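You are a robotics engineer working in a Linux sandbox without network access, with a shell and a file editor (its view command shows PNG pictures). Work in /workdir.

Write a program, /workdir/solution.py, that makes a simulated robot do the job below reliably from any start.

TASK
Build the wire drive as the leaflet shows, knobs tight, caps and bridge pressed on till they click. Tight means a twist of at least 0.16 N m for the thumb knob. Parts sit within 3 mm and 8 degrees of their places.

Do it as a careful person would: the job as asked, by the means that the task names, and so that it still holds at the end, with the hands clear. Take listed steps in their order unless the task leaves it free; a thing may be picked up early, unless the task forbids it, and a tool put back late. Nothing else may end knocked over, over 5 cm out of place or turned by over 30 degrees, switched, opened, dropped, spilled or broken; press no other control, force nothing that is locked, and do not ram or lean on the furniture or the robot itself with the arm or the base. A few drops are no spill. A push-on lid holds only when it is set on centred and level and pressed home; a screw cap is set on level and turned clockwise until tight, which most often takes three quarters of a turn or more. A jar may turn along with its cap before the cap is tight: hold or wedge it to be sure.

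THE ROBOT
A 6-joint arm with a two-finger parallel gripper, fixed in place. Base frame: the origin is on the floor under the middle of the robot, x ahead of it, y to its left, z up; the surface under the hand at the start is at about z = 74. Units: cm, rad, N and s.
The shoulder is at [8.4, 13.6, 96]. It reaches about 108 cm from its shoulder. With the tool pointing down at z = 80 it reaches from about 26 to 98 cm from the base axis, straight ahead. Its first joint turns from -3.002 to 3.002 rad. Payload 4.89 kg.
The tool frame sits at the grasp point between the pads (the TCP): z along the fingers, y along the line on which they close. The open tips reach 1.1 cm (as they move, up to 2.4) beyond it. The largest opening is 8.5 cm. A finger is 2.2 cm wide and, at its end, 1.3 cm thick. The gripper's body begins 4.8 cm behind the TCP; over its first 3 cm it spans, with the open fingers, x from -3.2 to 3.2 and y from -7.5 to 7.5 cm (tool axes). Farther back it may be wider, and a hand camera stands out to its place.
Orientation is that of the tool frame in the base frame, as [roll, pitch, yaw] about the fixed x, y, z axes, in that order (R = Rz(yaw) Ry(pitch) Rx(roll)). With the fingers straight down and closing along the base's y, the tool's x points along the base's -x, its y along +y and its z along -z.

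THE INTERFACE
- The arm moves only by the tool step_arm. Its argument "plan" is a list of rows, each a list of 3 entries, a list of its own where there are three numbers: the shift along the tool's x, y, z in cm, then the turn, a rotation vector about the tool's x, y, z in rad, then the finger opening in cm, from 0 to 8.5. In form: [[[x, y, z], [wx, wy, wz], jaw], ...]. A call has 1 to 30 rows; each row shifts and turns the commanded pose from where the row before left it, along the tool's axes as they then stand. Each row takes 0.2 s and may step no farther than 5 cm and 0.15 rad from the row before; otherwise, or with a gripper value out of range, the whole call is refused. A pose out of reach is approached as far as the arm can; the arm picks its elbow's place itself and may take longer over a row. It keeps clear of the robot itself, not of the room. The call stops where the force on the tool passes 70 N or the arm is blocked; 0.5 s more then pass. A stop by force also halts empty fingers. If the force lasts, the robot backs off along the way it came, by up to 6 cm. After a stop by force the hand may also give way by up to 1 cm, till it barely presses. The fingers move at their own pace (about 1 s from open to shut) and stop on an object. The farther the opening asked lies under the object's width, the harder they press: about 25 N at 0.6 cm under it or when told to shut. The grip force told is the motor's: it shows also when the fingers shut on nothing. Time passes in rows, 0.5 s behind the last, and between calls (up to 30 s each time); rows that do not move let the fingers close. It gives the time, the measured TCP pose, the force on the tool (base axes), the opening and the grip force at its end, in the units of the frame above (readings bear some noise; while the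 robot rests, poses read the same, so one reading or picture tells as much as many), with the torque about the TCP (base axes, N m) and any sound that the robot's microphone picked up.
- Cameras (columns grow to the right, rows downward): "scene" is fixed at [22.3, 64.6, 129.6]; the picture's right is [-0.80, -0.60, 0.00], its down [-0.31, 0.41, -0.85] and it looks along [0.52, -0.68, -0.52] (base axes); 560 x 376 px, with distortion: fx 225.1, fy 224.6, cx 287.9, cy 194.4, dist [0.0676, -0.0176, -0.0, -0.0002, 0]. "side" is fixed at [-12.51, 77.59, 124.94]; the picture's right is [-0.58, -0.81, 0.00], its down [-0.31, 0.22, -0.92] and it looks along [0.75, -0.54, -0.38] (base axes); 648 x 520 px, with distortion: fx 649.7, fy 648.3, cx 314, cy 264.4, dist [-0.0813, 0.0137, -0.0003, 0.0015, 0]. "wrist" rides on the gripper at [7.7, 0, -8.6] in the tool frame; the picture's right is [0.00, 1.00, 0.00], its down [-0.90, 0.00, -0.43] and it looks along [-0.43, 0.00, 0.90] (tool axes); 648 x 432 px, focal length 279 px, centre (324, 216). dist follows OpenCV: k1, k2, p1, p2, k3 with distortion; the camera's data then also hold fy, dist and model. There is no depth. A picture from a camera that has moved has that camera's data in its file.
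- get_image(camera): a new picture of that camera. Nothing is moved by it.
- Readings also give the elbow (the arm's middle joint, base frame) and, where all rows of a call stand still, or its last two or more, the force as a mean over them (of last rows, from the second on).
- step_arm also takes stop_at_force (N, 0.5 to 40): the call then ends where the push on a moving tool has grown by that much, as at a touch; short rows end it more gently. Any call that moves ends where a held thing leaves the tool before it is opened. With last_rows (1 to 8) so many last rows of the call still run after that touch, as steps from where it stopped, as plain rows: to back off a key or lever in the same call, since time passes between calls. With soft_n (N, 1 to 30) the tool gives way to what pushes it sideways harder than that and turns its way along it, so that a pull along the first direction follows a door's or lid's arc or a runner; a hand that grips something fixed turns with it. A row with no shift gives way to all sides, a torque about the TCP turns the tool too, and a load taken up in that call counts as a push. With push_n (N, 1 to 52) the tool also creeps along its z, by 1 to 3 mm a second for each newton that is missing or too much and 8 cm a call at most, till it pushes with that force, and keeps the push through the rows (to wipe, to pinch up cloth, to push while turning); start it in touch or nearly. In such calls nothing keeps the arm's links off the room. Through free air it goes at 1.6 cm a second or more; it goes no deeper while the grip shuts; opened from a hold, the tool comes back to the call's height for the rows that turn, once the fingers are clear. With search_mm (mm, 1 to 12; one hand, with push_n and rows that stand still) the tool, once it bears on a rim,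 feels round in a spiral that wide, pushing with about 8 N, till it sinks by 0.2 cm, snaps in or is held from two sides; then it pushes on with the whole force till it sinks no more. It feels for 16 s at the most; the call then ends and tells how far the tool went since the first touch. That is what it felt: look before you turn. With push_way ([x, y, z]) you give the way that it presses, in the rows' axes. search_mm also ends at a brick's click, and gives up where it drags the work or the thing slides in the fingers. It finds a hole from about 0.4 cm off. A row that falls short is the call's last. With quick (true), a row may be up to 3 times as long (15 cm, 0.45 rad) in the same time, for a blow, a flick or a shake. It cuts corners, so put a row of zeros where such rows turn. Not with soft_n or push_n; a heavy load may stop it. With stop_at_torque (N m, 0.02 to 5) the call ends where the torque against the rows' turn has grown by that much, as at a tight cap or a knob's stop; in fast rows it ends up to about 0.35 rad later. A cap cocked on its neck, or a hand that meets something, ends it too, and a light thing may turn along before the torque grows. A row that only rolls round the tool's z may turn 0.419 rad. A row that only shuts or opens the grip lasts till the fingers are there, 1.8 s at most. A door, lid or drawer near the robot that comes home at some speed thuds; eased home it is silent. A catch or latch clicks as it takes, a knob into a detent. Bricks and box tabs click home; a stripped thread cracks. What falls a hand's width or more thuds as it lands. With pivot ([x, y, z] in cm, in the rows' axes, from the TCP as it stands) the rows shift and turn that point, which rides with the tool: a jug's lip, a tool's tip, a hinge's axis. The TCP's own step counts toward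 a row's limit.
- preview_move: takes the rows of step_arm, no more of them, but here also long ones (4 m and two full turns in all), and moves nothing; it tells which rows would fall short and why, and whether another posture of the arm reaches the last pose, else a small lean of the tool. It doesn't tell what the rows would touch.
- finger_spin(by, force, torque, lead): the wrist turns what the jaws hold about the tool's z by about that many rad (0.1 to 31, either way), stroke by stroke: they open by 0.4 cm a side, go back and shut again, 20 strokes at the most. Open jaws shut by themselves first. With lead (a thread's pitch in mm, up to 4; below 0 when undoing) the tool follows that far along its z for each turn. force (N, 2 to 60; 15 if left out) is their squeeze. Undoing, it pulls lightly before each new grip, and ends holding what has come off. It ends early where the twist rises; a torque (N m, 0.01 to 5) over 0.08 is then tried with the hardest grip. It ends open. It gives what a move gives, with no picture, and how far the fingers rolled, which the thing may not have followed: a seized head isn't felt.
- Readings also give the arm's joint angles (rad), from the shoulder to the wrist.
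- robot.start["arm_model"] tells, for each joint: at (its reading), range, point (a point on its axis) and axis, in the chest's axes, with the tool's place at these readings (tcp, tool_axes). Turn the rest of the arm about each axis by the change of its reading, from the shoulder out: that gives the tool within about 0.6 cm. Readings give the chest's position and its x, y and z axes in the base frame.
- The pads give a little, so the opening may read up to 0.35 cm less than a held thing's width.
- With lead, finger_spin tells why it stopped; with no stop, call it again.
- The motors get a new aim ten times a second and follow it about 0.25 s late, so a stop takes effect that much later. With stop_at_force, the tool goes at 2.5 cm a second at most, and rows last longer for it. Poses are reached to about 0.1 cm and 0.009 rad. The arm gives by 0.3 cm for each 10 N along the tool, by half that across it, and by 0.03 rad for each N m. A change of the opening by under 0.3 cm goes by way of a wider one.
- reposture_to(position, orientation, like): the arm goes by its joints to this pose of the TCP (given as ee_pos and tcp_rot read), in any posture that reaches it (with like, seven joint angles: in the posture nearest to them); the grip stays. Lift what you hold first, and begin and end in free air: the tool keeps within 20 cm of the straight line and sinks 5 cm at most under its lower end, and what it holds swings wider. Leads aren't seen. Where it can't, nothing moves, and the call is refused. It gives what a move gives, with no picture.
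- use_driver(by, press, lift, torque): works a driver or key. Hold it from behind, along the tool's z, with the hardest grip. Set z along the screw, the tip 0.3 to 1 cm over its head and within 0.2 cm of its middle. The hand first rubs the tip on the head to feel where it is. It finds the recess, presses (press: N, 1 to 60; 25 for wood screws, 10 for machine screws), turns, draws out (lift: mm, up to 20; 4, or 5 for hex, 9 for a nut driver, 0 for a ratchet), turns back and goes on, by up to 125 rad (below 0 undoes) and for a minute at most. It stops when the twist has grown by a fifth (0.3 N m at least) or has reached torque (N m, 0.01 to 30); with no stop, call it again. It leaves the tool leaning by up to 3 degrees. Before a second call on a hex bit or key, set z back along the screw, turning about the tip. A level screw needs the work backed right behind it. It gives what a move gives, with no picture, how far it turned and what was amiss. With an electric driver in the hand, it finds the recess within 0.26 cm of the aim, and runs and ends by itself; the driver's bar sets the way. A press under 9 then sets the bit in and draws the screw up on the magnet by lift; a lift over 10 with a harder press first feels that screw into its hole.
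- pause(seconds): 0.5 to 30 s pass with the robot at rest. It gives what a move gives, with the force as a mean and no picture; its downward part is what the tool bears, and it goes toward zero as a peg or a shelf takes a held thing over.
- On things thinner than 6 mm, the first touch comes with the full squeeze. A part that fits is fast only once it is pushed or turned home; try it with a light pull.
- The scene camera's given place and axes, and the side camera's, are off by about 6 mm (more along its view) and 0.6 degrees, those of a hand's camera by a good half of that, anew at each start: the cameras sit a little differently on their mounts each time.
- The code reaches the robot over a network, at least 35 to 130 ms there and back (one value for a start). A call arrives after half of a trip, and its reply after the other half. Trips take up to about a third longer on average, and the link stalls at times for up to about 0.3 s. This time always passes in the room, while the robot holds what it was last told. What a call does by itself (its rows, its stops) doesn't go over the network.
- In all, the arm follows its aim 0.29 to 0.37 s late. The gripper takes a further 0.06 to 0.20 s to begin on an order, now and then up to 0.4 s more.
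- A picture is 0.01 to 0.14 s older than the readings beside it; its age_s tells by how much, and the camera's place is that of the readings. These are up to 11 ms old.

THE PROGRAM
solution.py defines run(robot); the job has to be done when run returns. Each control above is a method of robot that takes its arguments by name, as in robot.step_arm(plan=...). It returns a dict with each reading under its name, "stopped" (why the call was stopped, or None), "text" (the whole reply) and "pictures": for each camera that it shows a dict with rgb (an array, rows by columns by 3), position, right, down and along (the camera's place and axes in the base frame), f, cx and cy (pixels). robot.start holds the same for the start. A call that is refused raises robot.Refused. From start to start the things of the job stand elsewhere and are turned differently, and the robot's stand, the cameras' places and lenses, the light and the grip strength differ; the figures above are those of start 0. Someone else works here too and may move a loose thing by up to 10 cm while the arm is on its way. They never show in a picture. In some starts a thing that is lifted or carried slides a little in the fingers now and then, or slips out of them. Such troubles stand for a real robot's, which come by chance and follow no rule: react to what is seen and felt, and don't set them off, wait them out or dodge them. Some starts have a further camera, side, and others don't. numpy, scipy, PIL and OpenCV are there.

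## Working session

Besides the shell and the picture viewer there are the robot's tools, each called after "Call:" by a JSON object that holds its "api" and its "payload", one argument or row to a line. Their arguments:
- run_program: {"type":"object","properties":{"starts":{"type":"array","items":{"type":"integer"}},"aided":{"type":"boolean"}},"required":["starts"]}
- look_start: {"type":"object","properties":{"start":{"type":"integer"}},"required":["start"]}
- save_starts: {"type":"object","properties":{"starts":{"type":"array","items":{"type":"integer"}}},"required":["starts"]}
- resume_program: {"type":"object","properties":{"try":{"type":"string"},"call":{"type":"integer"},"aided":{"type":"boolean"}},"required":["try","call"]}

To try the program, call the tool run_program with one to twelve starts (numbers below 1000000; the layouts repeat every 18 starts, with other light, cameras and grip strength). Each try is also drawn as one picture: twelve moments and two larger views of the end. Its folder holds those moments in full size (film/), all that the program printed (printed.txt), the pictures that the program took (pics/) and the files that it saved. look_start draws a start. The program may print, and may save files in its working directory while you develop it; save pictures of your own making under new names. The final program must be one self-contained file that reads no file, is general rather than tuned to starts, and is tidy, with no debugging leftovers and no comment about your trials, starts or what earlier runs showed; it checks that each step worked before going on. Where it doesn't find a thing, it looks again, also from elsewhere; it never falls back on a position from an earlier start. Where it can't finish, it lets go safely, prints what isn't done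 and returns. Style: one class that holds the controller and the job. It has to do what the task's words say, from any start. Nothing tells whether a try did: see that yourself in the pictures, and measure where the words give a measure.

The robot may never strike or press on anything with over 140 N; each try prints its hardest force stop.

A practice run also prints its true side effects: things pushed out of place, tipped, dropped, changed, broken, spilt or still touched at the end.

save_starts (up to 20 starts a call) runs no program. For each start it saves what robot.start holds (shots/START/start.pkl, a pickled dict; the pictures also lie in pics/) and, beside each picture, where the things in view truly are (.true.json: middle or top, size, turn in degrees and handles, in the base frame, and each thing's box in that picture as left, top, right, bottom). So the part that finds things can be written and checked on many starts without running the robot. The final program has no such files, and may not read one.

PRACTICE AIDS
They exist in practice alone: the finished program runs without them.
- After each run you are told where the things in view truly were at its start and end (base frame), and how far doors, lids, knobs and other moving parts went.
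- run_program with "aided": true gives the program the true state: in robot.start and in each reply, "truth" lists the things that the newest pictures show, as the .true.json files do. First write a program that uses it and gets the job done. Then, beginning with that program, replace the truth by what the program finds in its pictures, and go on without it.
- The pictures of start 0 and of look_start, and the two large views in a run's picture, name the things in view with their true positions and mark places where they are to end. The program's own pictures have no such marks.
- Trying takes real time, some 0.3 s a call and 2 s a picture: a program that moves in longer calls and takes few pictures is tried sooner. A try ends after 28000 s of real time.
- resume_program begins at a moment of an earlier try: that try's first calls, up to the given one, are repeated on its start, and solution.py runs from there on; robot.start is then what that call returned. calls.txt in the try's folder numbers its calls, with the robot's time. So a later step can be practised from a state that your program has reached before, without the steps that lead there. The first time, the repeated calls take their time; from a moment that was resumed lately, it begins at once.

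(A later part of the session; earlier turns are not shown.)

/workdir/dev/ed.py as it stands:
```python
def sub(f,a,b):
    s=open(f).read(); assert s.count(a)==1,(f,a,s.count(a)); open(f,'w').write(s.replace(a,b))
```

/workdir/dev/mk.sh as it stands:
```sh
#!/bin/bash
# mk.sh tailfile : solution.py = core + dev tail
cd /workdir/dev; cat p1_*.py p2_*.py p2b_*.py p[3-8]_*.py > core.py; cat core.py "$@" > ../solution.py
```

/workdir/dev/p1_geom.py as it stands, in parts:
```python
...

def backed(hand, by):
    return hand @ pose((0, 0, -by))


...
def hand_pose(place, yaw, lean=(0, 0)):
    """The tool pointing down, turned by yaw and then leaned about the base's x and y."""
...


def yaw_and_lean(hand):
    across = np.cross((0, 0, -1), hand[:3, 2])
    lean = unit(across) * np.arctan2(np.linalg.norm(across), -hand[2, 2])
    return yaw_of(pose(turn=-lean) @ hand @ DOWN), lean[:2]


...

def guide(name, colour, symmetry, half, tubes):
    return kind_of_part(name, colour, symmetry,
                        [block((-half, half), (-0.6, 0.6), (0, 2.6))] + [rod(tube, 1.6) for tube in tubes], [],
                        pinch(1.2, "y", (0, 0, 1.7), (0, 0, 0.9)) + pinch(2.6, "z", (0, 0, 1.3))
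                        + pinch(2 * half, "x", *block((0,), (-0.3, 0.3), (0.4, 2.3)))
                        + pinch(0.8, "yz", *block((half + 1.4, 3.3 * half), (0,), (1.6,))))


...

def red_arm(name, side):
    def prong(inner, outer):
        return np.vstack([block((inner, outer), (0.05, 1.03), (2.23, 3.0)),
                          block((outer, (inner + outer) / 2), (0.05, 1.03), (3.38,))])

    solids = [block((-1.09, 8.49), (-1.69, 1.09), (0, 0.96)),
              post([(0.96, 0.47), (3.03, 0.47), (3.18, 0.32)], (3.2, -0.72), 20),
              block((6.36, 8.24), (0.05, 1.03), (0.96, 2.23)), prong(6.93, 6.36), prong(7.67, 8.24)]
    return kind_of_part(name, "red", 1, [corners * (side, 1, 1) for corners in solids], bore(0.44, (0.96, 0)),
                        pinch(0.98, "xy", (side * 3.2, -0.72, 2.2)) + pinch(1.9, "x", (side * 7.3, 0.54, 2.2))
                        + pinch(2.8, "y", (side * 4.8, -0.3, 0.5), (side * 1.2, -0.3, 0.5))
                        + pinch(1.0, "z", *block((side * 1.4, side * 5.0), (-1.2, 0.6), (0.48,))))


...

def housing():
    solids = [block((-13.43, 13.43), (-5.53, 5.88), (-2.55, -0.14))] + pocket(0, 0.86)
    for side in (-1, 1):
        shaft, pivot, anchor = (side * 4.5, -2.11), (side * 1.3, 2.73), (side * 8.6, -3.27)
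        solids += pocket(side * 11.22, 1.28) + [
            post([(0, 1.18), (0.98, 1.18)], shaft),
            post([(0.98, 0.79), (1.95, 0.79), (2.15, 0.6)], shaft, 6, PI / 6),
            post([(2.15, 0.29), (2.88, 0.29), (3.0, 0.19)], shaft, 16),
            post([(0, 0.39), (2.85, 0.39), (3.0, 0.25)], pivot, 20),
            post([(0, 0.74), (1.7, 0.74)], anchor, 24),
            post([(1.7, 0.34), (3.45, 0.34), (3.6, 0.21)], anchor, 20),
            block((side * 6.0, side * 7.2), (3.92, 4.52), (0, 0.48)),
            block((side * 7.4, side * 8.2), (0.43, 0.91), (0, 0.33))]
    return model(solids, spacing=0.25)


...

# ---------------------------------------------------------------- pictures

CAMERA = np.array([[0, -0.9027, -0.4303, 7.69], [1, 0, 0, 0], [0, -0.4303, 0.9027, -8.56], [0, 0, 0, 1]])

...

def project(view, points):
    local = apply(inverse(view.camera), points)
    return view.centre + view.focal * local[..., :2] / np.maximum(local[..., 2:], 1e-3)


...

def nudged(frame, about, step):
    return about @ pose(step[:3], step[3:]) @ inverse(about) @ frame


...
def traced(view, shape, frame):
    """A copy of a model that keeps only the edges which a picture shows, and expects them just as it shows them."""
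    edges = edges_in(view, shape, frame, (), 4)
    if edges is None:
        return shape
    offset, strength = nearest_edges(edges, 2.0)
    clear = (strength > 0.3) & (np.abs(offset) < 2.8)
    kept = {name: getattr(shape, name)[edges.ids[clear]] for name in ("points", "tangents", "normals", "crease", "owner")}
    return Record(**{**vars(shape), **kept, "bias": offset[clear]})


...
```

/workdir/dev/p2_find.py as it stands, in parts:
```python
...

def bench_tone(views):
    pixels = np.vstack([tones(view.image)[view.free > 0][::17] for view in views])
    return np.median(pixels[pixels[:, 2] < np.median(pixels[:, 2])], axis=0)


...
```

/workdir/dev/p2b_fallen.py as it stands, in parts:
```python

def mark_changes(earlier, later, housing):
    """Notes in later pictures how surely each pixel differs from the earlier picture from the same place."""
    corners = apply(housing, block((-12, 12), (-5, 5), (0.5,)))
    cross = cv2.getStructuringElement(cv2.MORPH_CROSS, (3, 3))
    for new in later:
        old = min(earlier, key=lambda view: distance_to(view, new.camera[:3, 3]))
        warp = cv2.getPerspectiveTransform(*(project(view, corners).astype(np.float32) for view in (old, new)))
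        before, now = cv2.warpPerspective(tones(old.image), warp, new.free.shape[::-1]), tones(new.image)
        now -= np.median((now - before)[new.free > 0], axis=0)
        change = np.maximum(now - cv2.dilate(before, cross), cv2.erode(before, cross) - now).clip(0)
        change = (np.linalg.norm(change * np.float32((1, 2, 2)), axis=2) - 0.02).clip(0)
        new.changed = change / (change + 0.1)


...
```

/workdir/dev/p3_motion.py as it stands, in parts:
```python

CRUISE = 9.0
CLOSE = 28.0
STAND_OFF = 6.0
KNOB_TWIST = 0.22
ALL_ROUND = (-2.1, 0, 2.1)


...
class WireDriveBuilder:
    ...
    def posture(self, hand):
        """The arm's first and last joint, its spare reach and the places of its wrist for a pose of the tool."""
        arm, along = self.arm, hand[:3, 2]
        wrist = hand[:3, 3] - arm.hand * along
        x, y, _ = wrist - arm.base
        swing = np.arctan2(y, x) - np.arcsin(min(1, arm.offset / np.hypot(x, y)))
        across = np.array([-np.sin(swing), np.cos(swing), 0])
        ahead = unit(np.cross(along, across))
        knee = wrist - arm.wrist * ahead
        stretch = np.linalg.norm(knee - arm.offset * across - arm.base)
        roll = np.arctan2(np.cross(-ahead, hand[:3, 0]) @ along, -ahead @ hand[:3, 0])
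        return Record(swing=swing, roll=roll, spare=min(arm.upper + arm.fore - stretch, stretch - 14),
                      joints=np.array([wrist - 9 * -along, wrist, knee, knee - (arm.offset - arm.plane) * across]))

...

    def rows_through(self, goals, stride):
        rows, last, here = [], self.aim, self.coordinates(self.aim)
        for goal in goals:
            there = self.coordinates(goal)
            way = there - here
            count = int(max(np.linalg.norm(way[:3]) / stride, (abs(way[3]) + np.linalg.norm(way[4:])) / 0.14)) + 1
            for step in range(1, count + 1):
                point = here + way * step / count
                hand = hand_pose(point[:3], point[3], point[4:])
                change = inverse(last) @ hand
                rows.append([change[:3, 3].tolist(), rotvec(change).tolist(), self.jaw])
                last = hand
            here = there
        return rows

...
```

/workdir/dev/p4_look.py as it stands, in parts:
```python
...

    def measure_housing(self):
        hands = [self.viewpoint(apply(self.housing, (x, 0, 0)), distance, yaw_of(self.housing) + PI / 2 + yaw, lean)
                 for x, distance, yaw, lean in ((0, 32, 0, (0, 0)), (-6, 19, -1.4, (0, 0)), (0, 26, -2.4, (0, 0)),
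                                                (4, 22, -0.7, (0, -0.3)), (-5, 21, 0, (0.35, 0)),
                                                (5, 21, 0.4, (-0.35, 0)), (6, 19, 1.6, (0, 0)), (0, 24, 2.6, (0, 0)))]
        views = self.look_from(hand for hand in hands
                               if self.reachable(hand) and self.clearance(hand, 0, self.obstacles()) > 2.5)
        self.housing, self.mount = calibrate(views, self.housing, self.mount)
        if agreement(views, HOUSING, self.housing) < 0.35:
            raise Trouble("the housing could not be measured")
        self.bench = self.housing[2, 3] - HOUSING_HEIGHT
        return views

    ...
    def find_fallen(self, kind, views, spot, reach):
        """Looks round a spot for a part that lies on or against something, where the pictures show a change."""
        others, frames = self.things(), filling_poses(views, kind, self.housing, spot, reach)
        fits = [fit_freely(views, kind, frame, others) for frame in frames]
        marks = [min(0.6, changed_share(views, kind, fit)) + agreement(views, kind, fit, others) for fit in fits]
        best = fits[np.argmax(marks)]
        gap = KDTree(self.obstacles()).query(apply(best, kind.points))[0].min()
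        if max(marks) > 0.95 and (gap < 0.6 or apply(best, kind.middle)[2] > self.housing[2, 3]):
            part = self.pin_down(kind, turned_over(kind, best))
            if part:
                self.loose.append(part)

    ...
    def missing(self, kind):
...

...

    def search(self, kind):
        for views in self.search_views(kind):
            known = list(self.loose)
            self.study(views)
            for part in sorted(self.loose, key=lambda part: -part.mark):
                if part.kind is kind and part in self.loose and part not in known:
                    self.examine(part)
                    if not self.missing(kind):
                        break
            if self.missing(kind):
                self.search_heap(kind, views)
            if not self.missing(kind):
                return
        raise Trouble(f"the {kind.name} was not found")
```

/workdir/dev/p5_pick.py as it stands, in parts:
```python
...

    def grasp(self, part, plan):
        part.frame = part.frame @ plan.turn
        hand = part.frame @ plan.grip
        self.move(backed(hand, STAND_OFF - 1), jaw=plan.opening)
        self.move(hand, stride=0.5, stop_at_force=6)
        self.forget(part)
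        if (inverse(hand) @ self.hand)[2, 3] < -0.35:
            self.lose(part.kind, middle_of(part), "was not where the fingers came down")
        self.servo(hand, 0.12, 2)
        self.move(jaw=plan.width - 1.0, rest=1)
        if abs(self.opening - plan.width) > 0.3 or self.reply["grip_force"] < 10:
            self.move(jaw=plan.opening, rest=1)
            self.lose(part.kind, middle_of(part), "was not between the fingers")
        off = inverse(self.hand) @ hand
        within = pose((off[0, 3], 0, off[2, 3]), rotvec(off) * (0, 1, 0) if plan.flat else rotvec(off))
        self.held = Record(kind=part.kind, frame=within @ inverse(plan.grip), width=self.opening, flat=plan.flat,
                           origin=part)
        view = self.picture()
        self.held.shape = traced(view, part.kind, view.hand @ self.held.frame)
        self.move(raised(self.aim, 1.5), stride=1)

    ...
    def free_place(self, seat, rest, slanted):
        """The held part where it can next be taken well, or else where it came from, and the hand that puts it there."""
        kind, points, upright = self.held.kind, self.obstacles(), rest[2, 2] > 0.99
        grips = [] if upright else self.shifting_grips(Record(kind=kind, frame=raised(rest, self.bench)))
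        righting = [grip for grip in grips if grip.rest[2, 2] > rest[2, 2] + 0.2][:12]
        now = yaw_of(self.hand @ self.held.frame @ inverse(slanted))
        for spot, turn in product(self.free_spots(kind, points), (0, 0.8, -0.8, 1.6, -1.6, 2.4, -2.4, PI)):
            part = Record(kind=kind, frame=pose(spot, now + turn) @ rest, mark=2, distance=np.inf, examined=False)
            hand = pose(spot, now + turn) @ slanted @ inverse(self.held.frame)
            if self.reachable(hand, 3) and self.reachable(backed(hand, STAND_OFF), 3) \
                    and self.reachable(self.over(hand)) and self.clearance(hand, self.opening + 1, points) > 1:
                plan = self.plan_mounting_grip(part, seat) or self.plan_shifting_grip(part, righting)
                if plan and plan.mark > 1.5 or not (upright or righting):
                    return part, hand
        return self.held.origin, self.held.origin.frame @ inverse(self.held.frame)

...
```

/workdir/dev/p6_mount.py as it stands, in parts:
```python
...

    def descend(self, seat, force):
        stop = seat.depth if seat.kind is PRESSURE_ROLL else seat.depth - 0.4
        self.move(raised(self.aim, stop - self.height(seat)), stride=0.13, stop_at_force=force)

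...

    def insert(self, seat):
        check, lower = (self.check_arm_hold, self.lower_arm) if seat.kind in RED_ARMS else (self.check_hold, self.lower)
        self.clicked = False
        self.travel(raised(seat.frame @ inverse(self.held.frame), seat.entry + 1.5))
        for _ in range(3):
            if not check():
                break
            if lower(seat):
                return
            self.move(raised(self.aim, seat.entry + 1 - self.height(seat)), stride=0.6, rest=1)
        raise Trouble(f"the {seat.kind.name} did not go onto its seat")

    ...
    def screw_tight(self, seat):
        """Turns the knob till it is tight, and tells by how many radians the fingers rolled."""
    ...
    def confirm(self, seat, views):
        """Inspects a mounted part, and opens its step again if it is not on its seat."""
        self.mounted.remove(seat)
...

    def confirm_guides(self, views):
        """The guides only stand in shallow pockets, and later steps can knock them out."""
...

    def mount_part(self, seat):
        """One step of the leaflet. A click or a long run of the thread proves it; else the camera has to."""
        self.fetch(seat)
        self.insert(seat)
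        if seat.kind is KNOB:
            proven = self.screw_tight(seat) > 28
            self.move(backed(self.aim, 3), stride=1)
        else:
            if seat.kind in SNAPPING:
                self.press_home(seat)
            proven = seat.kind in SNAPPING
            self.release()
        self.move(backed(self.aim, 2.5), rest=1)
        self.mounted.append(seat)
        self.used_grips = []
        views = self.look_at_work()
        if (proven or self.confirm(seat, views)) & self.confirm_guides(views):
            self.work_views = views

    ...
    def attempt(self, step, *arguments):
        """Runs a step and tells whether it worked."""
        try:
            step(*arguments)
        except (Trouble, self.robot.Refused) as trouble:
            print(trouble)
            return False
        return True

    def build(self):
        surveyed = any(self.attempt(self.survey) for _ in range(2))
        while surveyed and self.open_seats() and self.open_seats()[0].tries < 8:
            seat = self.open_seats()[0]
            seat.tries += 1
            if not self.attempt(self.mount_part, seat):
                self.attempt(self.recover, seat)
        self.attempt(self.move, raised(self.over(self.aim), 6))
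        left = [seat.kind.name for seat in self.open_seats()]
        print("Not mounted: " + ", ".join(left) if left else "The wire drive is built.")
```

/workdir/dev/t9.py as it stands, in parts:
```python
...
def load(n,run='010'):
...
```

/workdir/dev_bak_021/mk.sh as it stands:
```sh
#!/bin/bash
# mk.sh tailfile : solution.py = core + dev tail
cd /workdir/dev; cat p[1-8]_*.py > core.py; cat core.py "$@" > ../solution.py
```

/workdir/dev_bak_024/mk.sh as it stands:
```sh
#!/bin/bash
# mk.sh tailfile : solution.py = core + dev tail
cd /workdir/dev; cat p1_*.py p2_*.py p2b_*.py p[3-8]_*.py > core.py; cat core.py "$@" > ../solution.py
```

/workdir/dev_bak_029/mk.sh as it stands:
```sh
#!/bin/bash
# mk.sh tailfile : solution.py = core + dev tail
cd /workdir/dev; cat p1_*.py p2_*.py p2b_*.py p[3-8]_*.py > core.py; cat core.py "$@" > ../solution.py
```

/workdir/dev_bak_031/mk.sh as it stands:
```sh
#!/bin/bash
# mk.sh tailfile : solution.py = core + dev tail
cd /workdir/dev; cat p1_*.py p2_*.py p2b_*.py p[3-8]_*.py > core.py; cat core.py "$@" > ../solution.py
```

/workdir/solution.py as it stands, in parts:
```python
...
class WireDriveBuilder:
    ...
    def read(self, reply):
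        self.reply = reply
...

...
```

```bash
cd /workdir; for s in 3 10; do echo == $s; grep -E '^#|DROPPED|RESULT|!!|set_down|examined|nudge' runs/033_start$s/log.txt | sed 's/array(.*//' | cut -c1-150; done
```

```text
== 3
# 50 <thumb knob -4.5> t 120.2 cpu 47
DROPPED [([96.2, 43.3, 75.0], 0), ([66.9, -13.5, 75.0], 0)]
 examined [('<thumb knob [ 66.9 -13.6  75.1] up1.0 m1.77>', 
RESULT TRUE[-0.05 -0.03 -0.09] yaw0 tilt0
set_down up [0. 0. 1.]
# 108 <thumb knob -4.5> t 274.9 cpu 86
DROPPED [([96.2, 43.3, 75.0], 0), ([77.8, -19.5, 75.2], 79)]
 examined [('<thumb knob [ 77.8 -19.4  75.1] up0.2 m1.78>', 
 set_down up [-0. -0.  1.]
 examined [('<thumb knob [ 78.1 -17.9  75.1] up1.0 m1.75>', 
RESULT TRUE[ 0.06  0.01 -0.04] yaw0 tilt0
set_down up [0. 0. 1.]
# 185 <thumb knob -4.5> t 473.2 cpu 135
DROPPED [([96.2, 43.3, 75.0], 0), ([73.2, -18.9, 75.0], 0)]
 examined [('<thumb knob [96.2 43.3 75.1] up1.0 m1.74>', 
 examined [('<thumb knob [ 73.2 -18.9  75.1] up1.0 m1.79>', 
RESULT TRUE[-0.05  0.01 -0.14] yaw0 tilt0
set_down up [0. 0. 1.]
# 233 <thumb knob -4.5> t 590.0 cpu 158
 set_down up [0. 0. 1.]
DROPPED [([123.6, 22.3, 74.9], 18), ([76.8, -27.9, 76.2], 0)]
RESULT TRUE[-0.06 -0.05 -0.1 ] yaw0 tilt0
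set_down up [0. 0. 1.]
# 299 <yellow cap -4.5> t 754.3 cpu 198
DROPPED [([89.4, 15.6, 74.6], 0), ([92.7, 4.9, 74.6], 0)]
RESULT TRUE[ 0.06  0.01 -0.08] yaw0 tilt0
set_down up [0. 0. 1.]
# 357 <yellow cap -4.5> t 901.4 cpu 230
DROPPED [([89.4, 15.6, 74.6], 0), ([77.5, -24.8, 74.6], 180)]
 examined [('<yellow cap [ 77.6 -24.8  74.4] up-1.0 m2.11>', 
 set_down up [-1.  0.  0.]
 examined [('<yellow cap [ 78.1 -18.6  74.9] up0.0 m1.99>', 
 set_down up [-0.  0.  1.]
 examined [('<yellow cap [ 69.9 -18.2  74.8] up1.0 m1.83>', 
RESULT TRUE[ 0.06 -0.01 -0.08] yaw0 tilt0
set_down up [0. 0. 1.]
# 445 <yellow cap -4.5> t 1116.9 cpu 273
DROPPED [([89.4, 15.6, 74.6], 0), ([76.6, -15.8, 74.9], 87)]
 examined [('<yellow cap [ 76.8 -15.7  74.9] up0.1 m1.90>', 
 set_down up [-0. -0.  1.]
 examined [('<yellow cap [ 76.  -18.3  74.8] up1.0 m1.89>', 
RESULT TRUE[ 0.08 -0.01 -0.07] yaw0 tilt0
set_down up [0. 0. 1.]
# 506 <right red arm 1.3> t 1265.6 cpu 307
 set_down up [0. 0. 1.]
DROPPED [([75.2, -39.1, 75.7], 0)]
 examined [('<right red arm [ 75.6 -39.1  74.7] up1.0 m2.07>', 
RESULT TRUE[ 0.    0.06 -0.01] yaw0 tilt0
set_down up [0. 0. 1.]
# 557 <left red arm -1.3> t 1392.6 cpu 336
DROPPED [([74.6, 39.3, 75.7], 0)]
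 examined [('<left red arm [74.6 38.9 74.7] up1.0 m2.06>', 
  !! 588 grasp the left red arm was not where the fingers came down [75.09 39.84 79.77] t 1476.2 stopped in row 8: the force on the tool changed by as
  examined [('<left red arm [74.8 44.1 74.7] up1.0 m2.03>', 
RESULT TRUE[-0.03 -0.04 -0.02] yaw-0 tilt0
set_down up [0. 0. 1.]
# 617 <left red arm -1.3> t 1548.9 cpu 357
DROPPED [([77.1, 44.5, 75.7], 0)]
 examined [('<left red arm [76.7 44.5 74.7] up1.0 m2.04>', 
RESULT TRUE[ 0.01  0.04 -0.09] yaw1 tilt0
set_down up [0. 0. 1.]
== 10
# 50 <thumb knob -4.5> t 118.1 cpu 43
DROPPED [([80.7, 33.3, 75.0], 180), ([45.7, -15.1, 75.0], 0)]
 examined [('<thumb knob [80.7 33.3 74.9] up-1.0 m1.71>', 
 set_down up [-0.98  0.    0.18]
 examined [('<thumb knob [75.8 39.9 75.2] up-0.1 m1.39>', 
 set_down up [ 0. -0.  1.]
 examined [('<thumb knob [75.9 42.1 75.1] up1.0 m1.78>', 
RESULT TRUE[-0.07  0.01 -0.09] yaw0 tilt0
set_down up [0. 0. 1.]
# 134 <thumb knob -4.5> t 329.7 cpu 89
DROPPED [([72.5, 36.5, 75.0], 0), ([45.7, -15.1, 75.0], 0)]
 examined [('<thumb knob [72.4 36.5 75.1] up1.0 m1.75>', 
RESULT TRUE[-0.04  0.   -0.07] yaw0 tilt0
set_down up [0. 0. 1.]
# 172 <thumb knob -4.5> t 406.3 cpu 97
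DROPPED [([74.5, 41.0, 84.8], 89), ([45.7, -15.1, 75.0], 0)]
 examined [('<thumb knob [ 45.7 -15.1  75.1] up1.0 m1.81>', 
RESULT TRUE[-0.    0.05 -0.08] yaw0 tilt0
set_down up [0. 0. 1.]
# 213 <thumb knob -4.5> t 506.0 cpu 123
DROPPED [([45.7, -29.4, 75.0], 180), ([55.4, -25.3, 75.2], 95)]
 examined [('<thumb knob [ 55.4 -25.3  75.2] up-0.1 m1.35>', 
 set_down up [ 0. -0.  1.]
 examined [('<thumb knob [ 56.  -24.1  75.1] up1.0 m1.83>', 
RESULT TRUE[-0.06 -0.01 -0.04] yaw0 tilt0
set_down up [0. 0. 1.]
# 276 <yellow cap -4.5> t 664.3 cpu 157
DROPPED [([55.6, 55.5, 74.6], 0), ([46.5, -24.6, 74.9], 90)]
 examined [('<yellow cap [ 46.3 -24.5  74.9] up-0.0 m2.01>', 
 set_down up [ 0. -0.  1.]
  !! 315 set_down the yellow cap slipped out of the fingers [ 63.42 -28.55  77.8 ] t 759.8 stopped in row 27: the held thing left the tool; the comman
 examined [('<yellow cap [55.6 55.5 74.8] up1.0 m1.89>', 
RESULT TRUE[ 0.02  0.   -0.03] yaw0 tilt0
set_down up [0. 0. 1.]
# 337 <yellow cap -4.5> t 807.8 cpu 184
  examined [('<yellow cap [63.9 52.1 74.8] up1.0 m1.81>', 
  examined [('<yellow cap [ 79.7 -31.6  74.9] up0.0 m1.83>', 
DROPPED [([59.4, 34.2, 74.9], 87), ([79.6, -31.6, 74.9], 90)]
 examined [('<yellow cap [59.3 34.1 74.9] up0.1 m1.97>', 
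 set_down up [-0.  0.  1.]
 examined [('<yellow cap [58.  34.2 74.8] up1.0 m1.89>', 
RESULT TRUE[ 0.    0.03 -0.03] yaw0 tilt0
set_down up [0. 0. 1.]
# 448 <yellow cap -4.5> t 1057.1 cpu 224
DROPPED [([60.6, 46.1, 74.6], 180), ([79.6, -31.6, 74.9], 90)]
 examined [('<yellow cap [60.6 46.1 74.4] up-1.0 m2.06>', 
 set_down up [-1.  0.  0.]
 examined [('<yellow cap [64.3 49.6 74.9] up-0.0 m1.90>', 
 set_down up [-0.  0.  1.]
 examined [('<yellow cap [64.3 49.9 74.8] up1.0 m1.84>', 
RESULT TRUE[ 0.01 -0.02 -0.09] yaw0 tilt0
set_down up [0. 0. 1.]
# 529 <right red arm 1.3> t 1257.4 cpu 275
DROPPED [([83.8, -15.6, 75.7], 0)]
 examined [('<right red arm [ 83.5 -15.3  74.7] up1.0 m2.08>', 
RESULT TRUE[ 0.07  0.03 -0.06] yaw0 tilt0
set_down up [0. 0. 1.]
# 569 <left red arm -1.3> t 1349.0 cpu 290
 set_down up [0. 0. 1.]
DROPPED [([78.0, 44.8, 75.7], 0)]
 examined [('<left red arm [77.6 44.7 74.7] up1.0 m2.13>', 
RESULT TRUE[-0.   0.  -0.1] yaw-0 tilt0
set_down up [0. 0. 1.]
# 623 <left red arm -1.3> t 1477.5 cpu 315
RESULT trouble the left red arm slipped out of the fingers
```

```bash
cd /workdir; bash dev/mk.sh /dev/null; awk 'length>120{print FILENAME": "FNR": "length}' solution.py; python - <<'E'
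import ast,re,collections,glob,pickle,numpy as np
src=open('solution.py').read(); t=ast.parse(src)
defs=[n.name for n in ast.walk(t) if isinstance(n,(ast.FunctionDef,ast.ClassDef))]+[x.id for n in t.body if isinstance(n,ast.Assign) for x in n.targets if isinstance(x,ast.Name)]
for d in defs:
    if len(re.findall(r'\b'+d+r'\b',src))<2: print('unused',d)
stored=collections.Counter(); loaded=collections.Counter()
for n in ast.walk(t):
    if isinstance(n,ast.Attribute): (stored if isinstance(n.ctx,ast.Store) else loaded)[n.attr]+=1
    if isinstance(n,ast.Call) and getattr(n.func,'id','')=='Record':
        for k in n.keywords:
            if k.arg: stored[k.arg]+=1
print('never read',[a for a in stored if not loaded[a]])
for f in ast.walk(t):
    if isinstance(f,ast.FunctionDef):
        names=[n for n in ast.walk(f) if isinstance(n,ast.Name)]
        ld={n.id for n in names if isinstance(n.ctx,ast.Load)}
        un=({n.id for n in names if isinstance(n.ctx,ast.Store)}|{a.arg for a in f.args.args})-ld-{'_','self'}
        if un: print(f.name,un)
print('no docstring:',[f.name for f in ast.walk(t) if isinstance(f,ast.FunctionDef) and not ast.get_docstring(f) and f.end_lineno-f.lineno>6])
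H=[];L=[]
for f in glob.glob('runs/*/cal.pkl'):
    c=pickle.load(open(f,'rb'))
    if c['housing'] is not None and c['leaflet'] is not None:
        H.append([*c['housing'][:3,3],np.arctan2(c['housing'][1,0],c['housing'][0,0])]); L.append([*c['leaflet'][:3,3],np.arctan2(c['leaflet'][1,0],c['leaflet'][0,0])])
print(len(H),np.min(H,0).round(2),np.max(H,0).round(2),np.min(L,0).round(2),np.max(L,0).round(2))
E
python -m pyflakes solution.py 2>&1 | head
```

```text
solution.py: 505: 122
solution.py: 1537: 121
never read []
no docstring: ['red_arm', 'housing', '__init__', 'rows_through', 'measure_housing', 'search', 'grasp', 'insert', 'build']
90 [56.67  4.97 76.89 -1.57] [76.81 25.03 76.99 -1.57] [74.53 -0.51 74.   -1.72] [97.94 33.05 74.   -1.4 ]
python3.13: No module named pyflakes
```

```bash
cd /workdir/dev; cat > e.py <<'E'
from ed import sub
sub('p1_geom.py','''    kept = {name: getattr(shape, name)[edges.ids[clear]] for name in ("points", "tangents", "normals", "crease", "owner")}
''','''    ids = edges.ids[clear]
    kept = {name: getattr(shape, name)[ids] for name in ("points", "tangents", "normals", "crease", "owner")}
''')
sub('p1_geom.py','''def red_arm(name, side):
''','''def red_arm(name, side):
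    """A plate with a pivot hole, a steel pin for the pressure roll and a fork for the tensioner."""
''')
sub('p1_geom.py','''def housing():
''','''def housing():
    """The plate with the guides' pockets and, on each side, a drive shaft, a pivot, an anchor and two stops."""
''')
sub('p1_geom.py','''def backed(hand, by):
''','''def backed(hand, by):
    """The tool drawn back along its fingers."""
''')
sub('p1_geom.py','''def yaw_and_lean(hand):
''','''def yaw_and_lean(hand):
    """The reverse of hand_pose."""
''')
sub('p1_geom.py','''def guide(name, colour, symmetry, half, tubes):
''','''def guide(name, colour, symmetry, half, tubes):
    """A block of some half length with tubes for the wire."""
''')
sub('p1_geom.py','''def nudged(frame, about, step):
''','''def nudged(frame, about, step):
    """A pose moved by a shift and a turn that are given in another frame."""
''')
sub('p1_geom.py','''# ---------------------------------------------------------------- pictures

CAMERA''','''# ---------------------------------------------------------------- the gripper

CAMERA''')
sub('p1_geom.py','''def project(view, points):
''','''# ---------------------------------------------------------------- fitting models to pictures

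def project(view, points):
''')
sub('p2_find.py','''def bench_tone(views):
''','''def bench_tone(views):
    """The tones of the bare bench, which fills most of the pictures."""
''')
sub('p2b_fallen.py','''def mark_changes(earlier, later, housing):
''','''# ---------------------------------------------------------------- finding a part that has fallen onto something

def mark_changes(earlier, later, housing):
''')
sub('p3_motion.py','''CRUISE = 9.0
CLOSE = 28.0
STAND_OFF = 6.0
KNOB_TWIST = 0.22
ALL_ROUND = (-2.1, 0, 2.1)
''','''# ---------------------------------------------------------------- the job

CRUISE = 9.0  # height of travel over the bench
CLOSE = 28.0  # a picture from this near is good enough to grasp by
STAND_OFF = 6.0  # how far short of a part the hand stops to look
KNOB_TWIST = 0.22  # N m
KNOB_RUN = 28.0  # rad; a knob that comes tight sooner may be cocked
ALL_ROUND = (-2.1, 0, 2.1)
''')
sub('p3_motion.py','wrist - 9 * -along','wrist + 9 * along')
sub('p3_motion.py','''    def rows_through(self, goals, stride):
''','''    def rows_through(self, goals, stride):
        """The rows of step_arm that lead from the commanded pose through some poses."""
''')
sub('p4_look.py','''    def measure_housing(self):
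''','''    def measure_housing(self):
        """Measures the housing, the bench's height and the camera's mount. Gives the pictures."""
''')
sub('p4_look.py','''    def search(self, kind):
''','''    def search(self, kind):
        """Looks from place after place until no part of a kind is missing."""
''')
sub('p4_look.py','''        """Looks round a spot for a part that lies on or against something, where the pictures show a change."""
        others,''','''        """Looks round a spot for a part that lies on or against something, where the pictures are marked changed."""
        if not views:
            return
        others,''')
sub('p5_pick.py','''        """The held part where it can next be taken well, or else where it came from, and the hand that puts it there."""
''','''        """The held part where it can next be taken well, or else where it came from, and the hand's pose there."""
''')
sub('p5_pick.py','''    def grasp(self, part, plan):
''','''    def grasp(self, part, plan):
        """Closes on a part, checks its width, notes how it looks in the fingers and lifts it."""
''')
sub('p6_mount.py','''    def insert(self, seat):
''','''    def insert(self, seat):
        """Carries the held part to its seat, checks how it sits in the fingers and lowers it."""
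''')
sub('p6_mount.py','''    def descend(self, seat, force):
''','''    def descend(self, seat, force):
        """Lowers the held part till it bears. A pressure roll is let go short of its seat and slides down its pin."""
''')
sub('p6_mount.py','proven = self.screw_tight(seat) > 28','proven = self.screw_tight(seat) > KNOB_RUN')
sub('p6_mount.py','''        if (proven or self.confirm(seat, views)) & self.confirm_guides(views):
''','''        seated = proven or self.confirm(seat, views)
        if self.confirm_guides(views) and seated:
''')
sub('p6_mount.py','except (Trouble, self.robot.Refused) as trouble:','except (Trouble, self.robot.Refused, ValueError, IndexError) as trouble:')
sub('p6_mount.py','''    def build(self):
''','''    def build(self):
        """Works through the leaflet, repeats a step that fails, lifts the hand clear and tells what is not done."""
''')
E
python e.py; bash mk.sh /dev/null; cd ..; awk 'length>120{print FILENAME": "FNR": "length}' solution.py; python -c "import solution"; grep -n -B3 -A2 '^# ---' solution.py | grep -c . ; sed -n '/def is_home/,/^class Trouble/p' solution.py; rm -rf __pycache__
```

```text
48
def is_home(seat, frame):
    """Whether a pose is that of a part on its seat."""
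    return np.linalg.norm(apply(frame - seat.frame, seat.kind.middle)) < 0.25 and frame[2, 2] > np.cos(0.12)


# ---------------------------------------------------------------- the job

CRUISE = 9.0  # height of travel over the bench
CLOSE = 28.0  # a picture from this near is good enough to grasp by
STAND_OFF = 6.0  # how far short of a part the hand stops to look
KNOB_TWIST = 0.22  # N m
KNOB_RUN = 28.0  # rad; a knob that comes tight sooner may be cocked
ALL_ROUND = (-2.1, 0, 2.1)


class Trouble(Exception):
```

```bash
cd /workdir/dev; bash mk.sh tail_log.py
```

```text
(no output)
```

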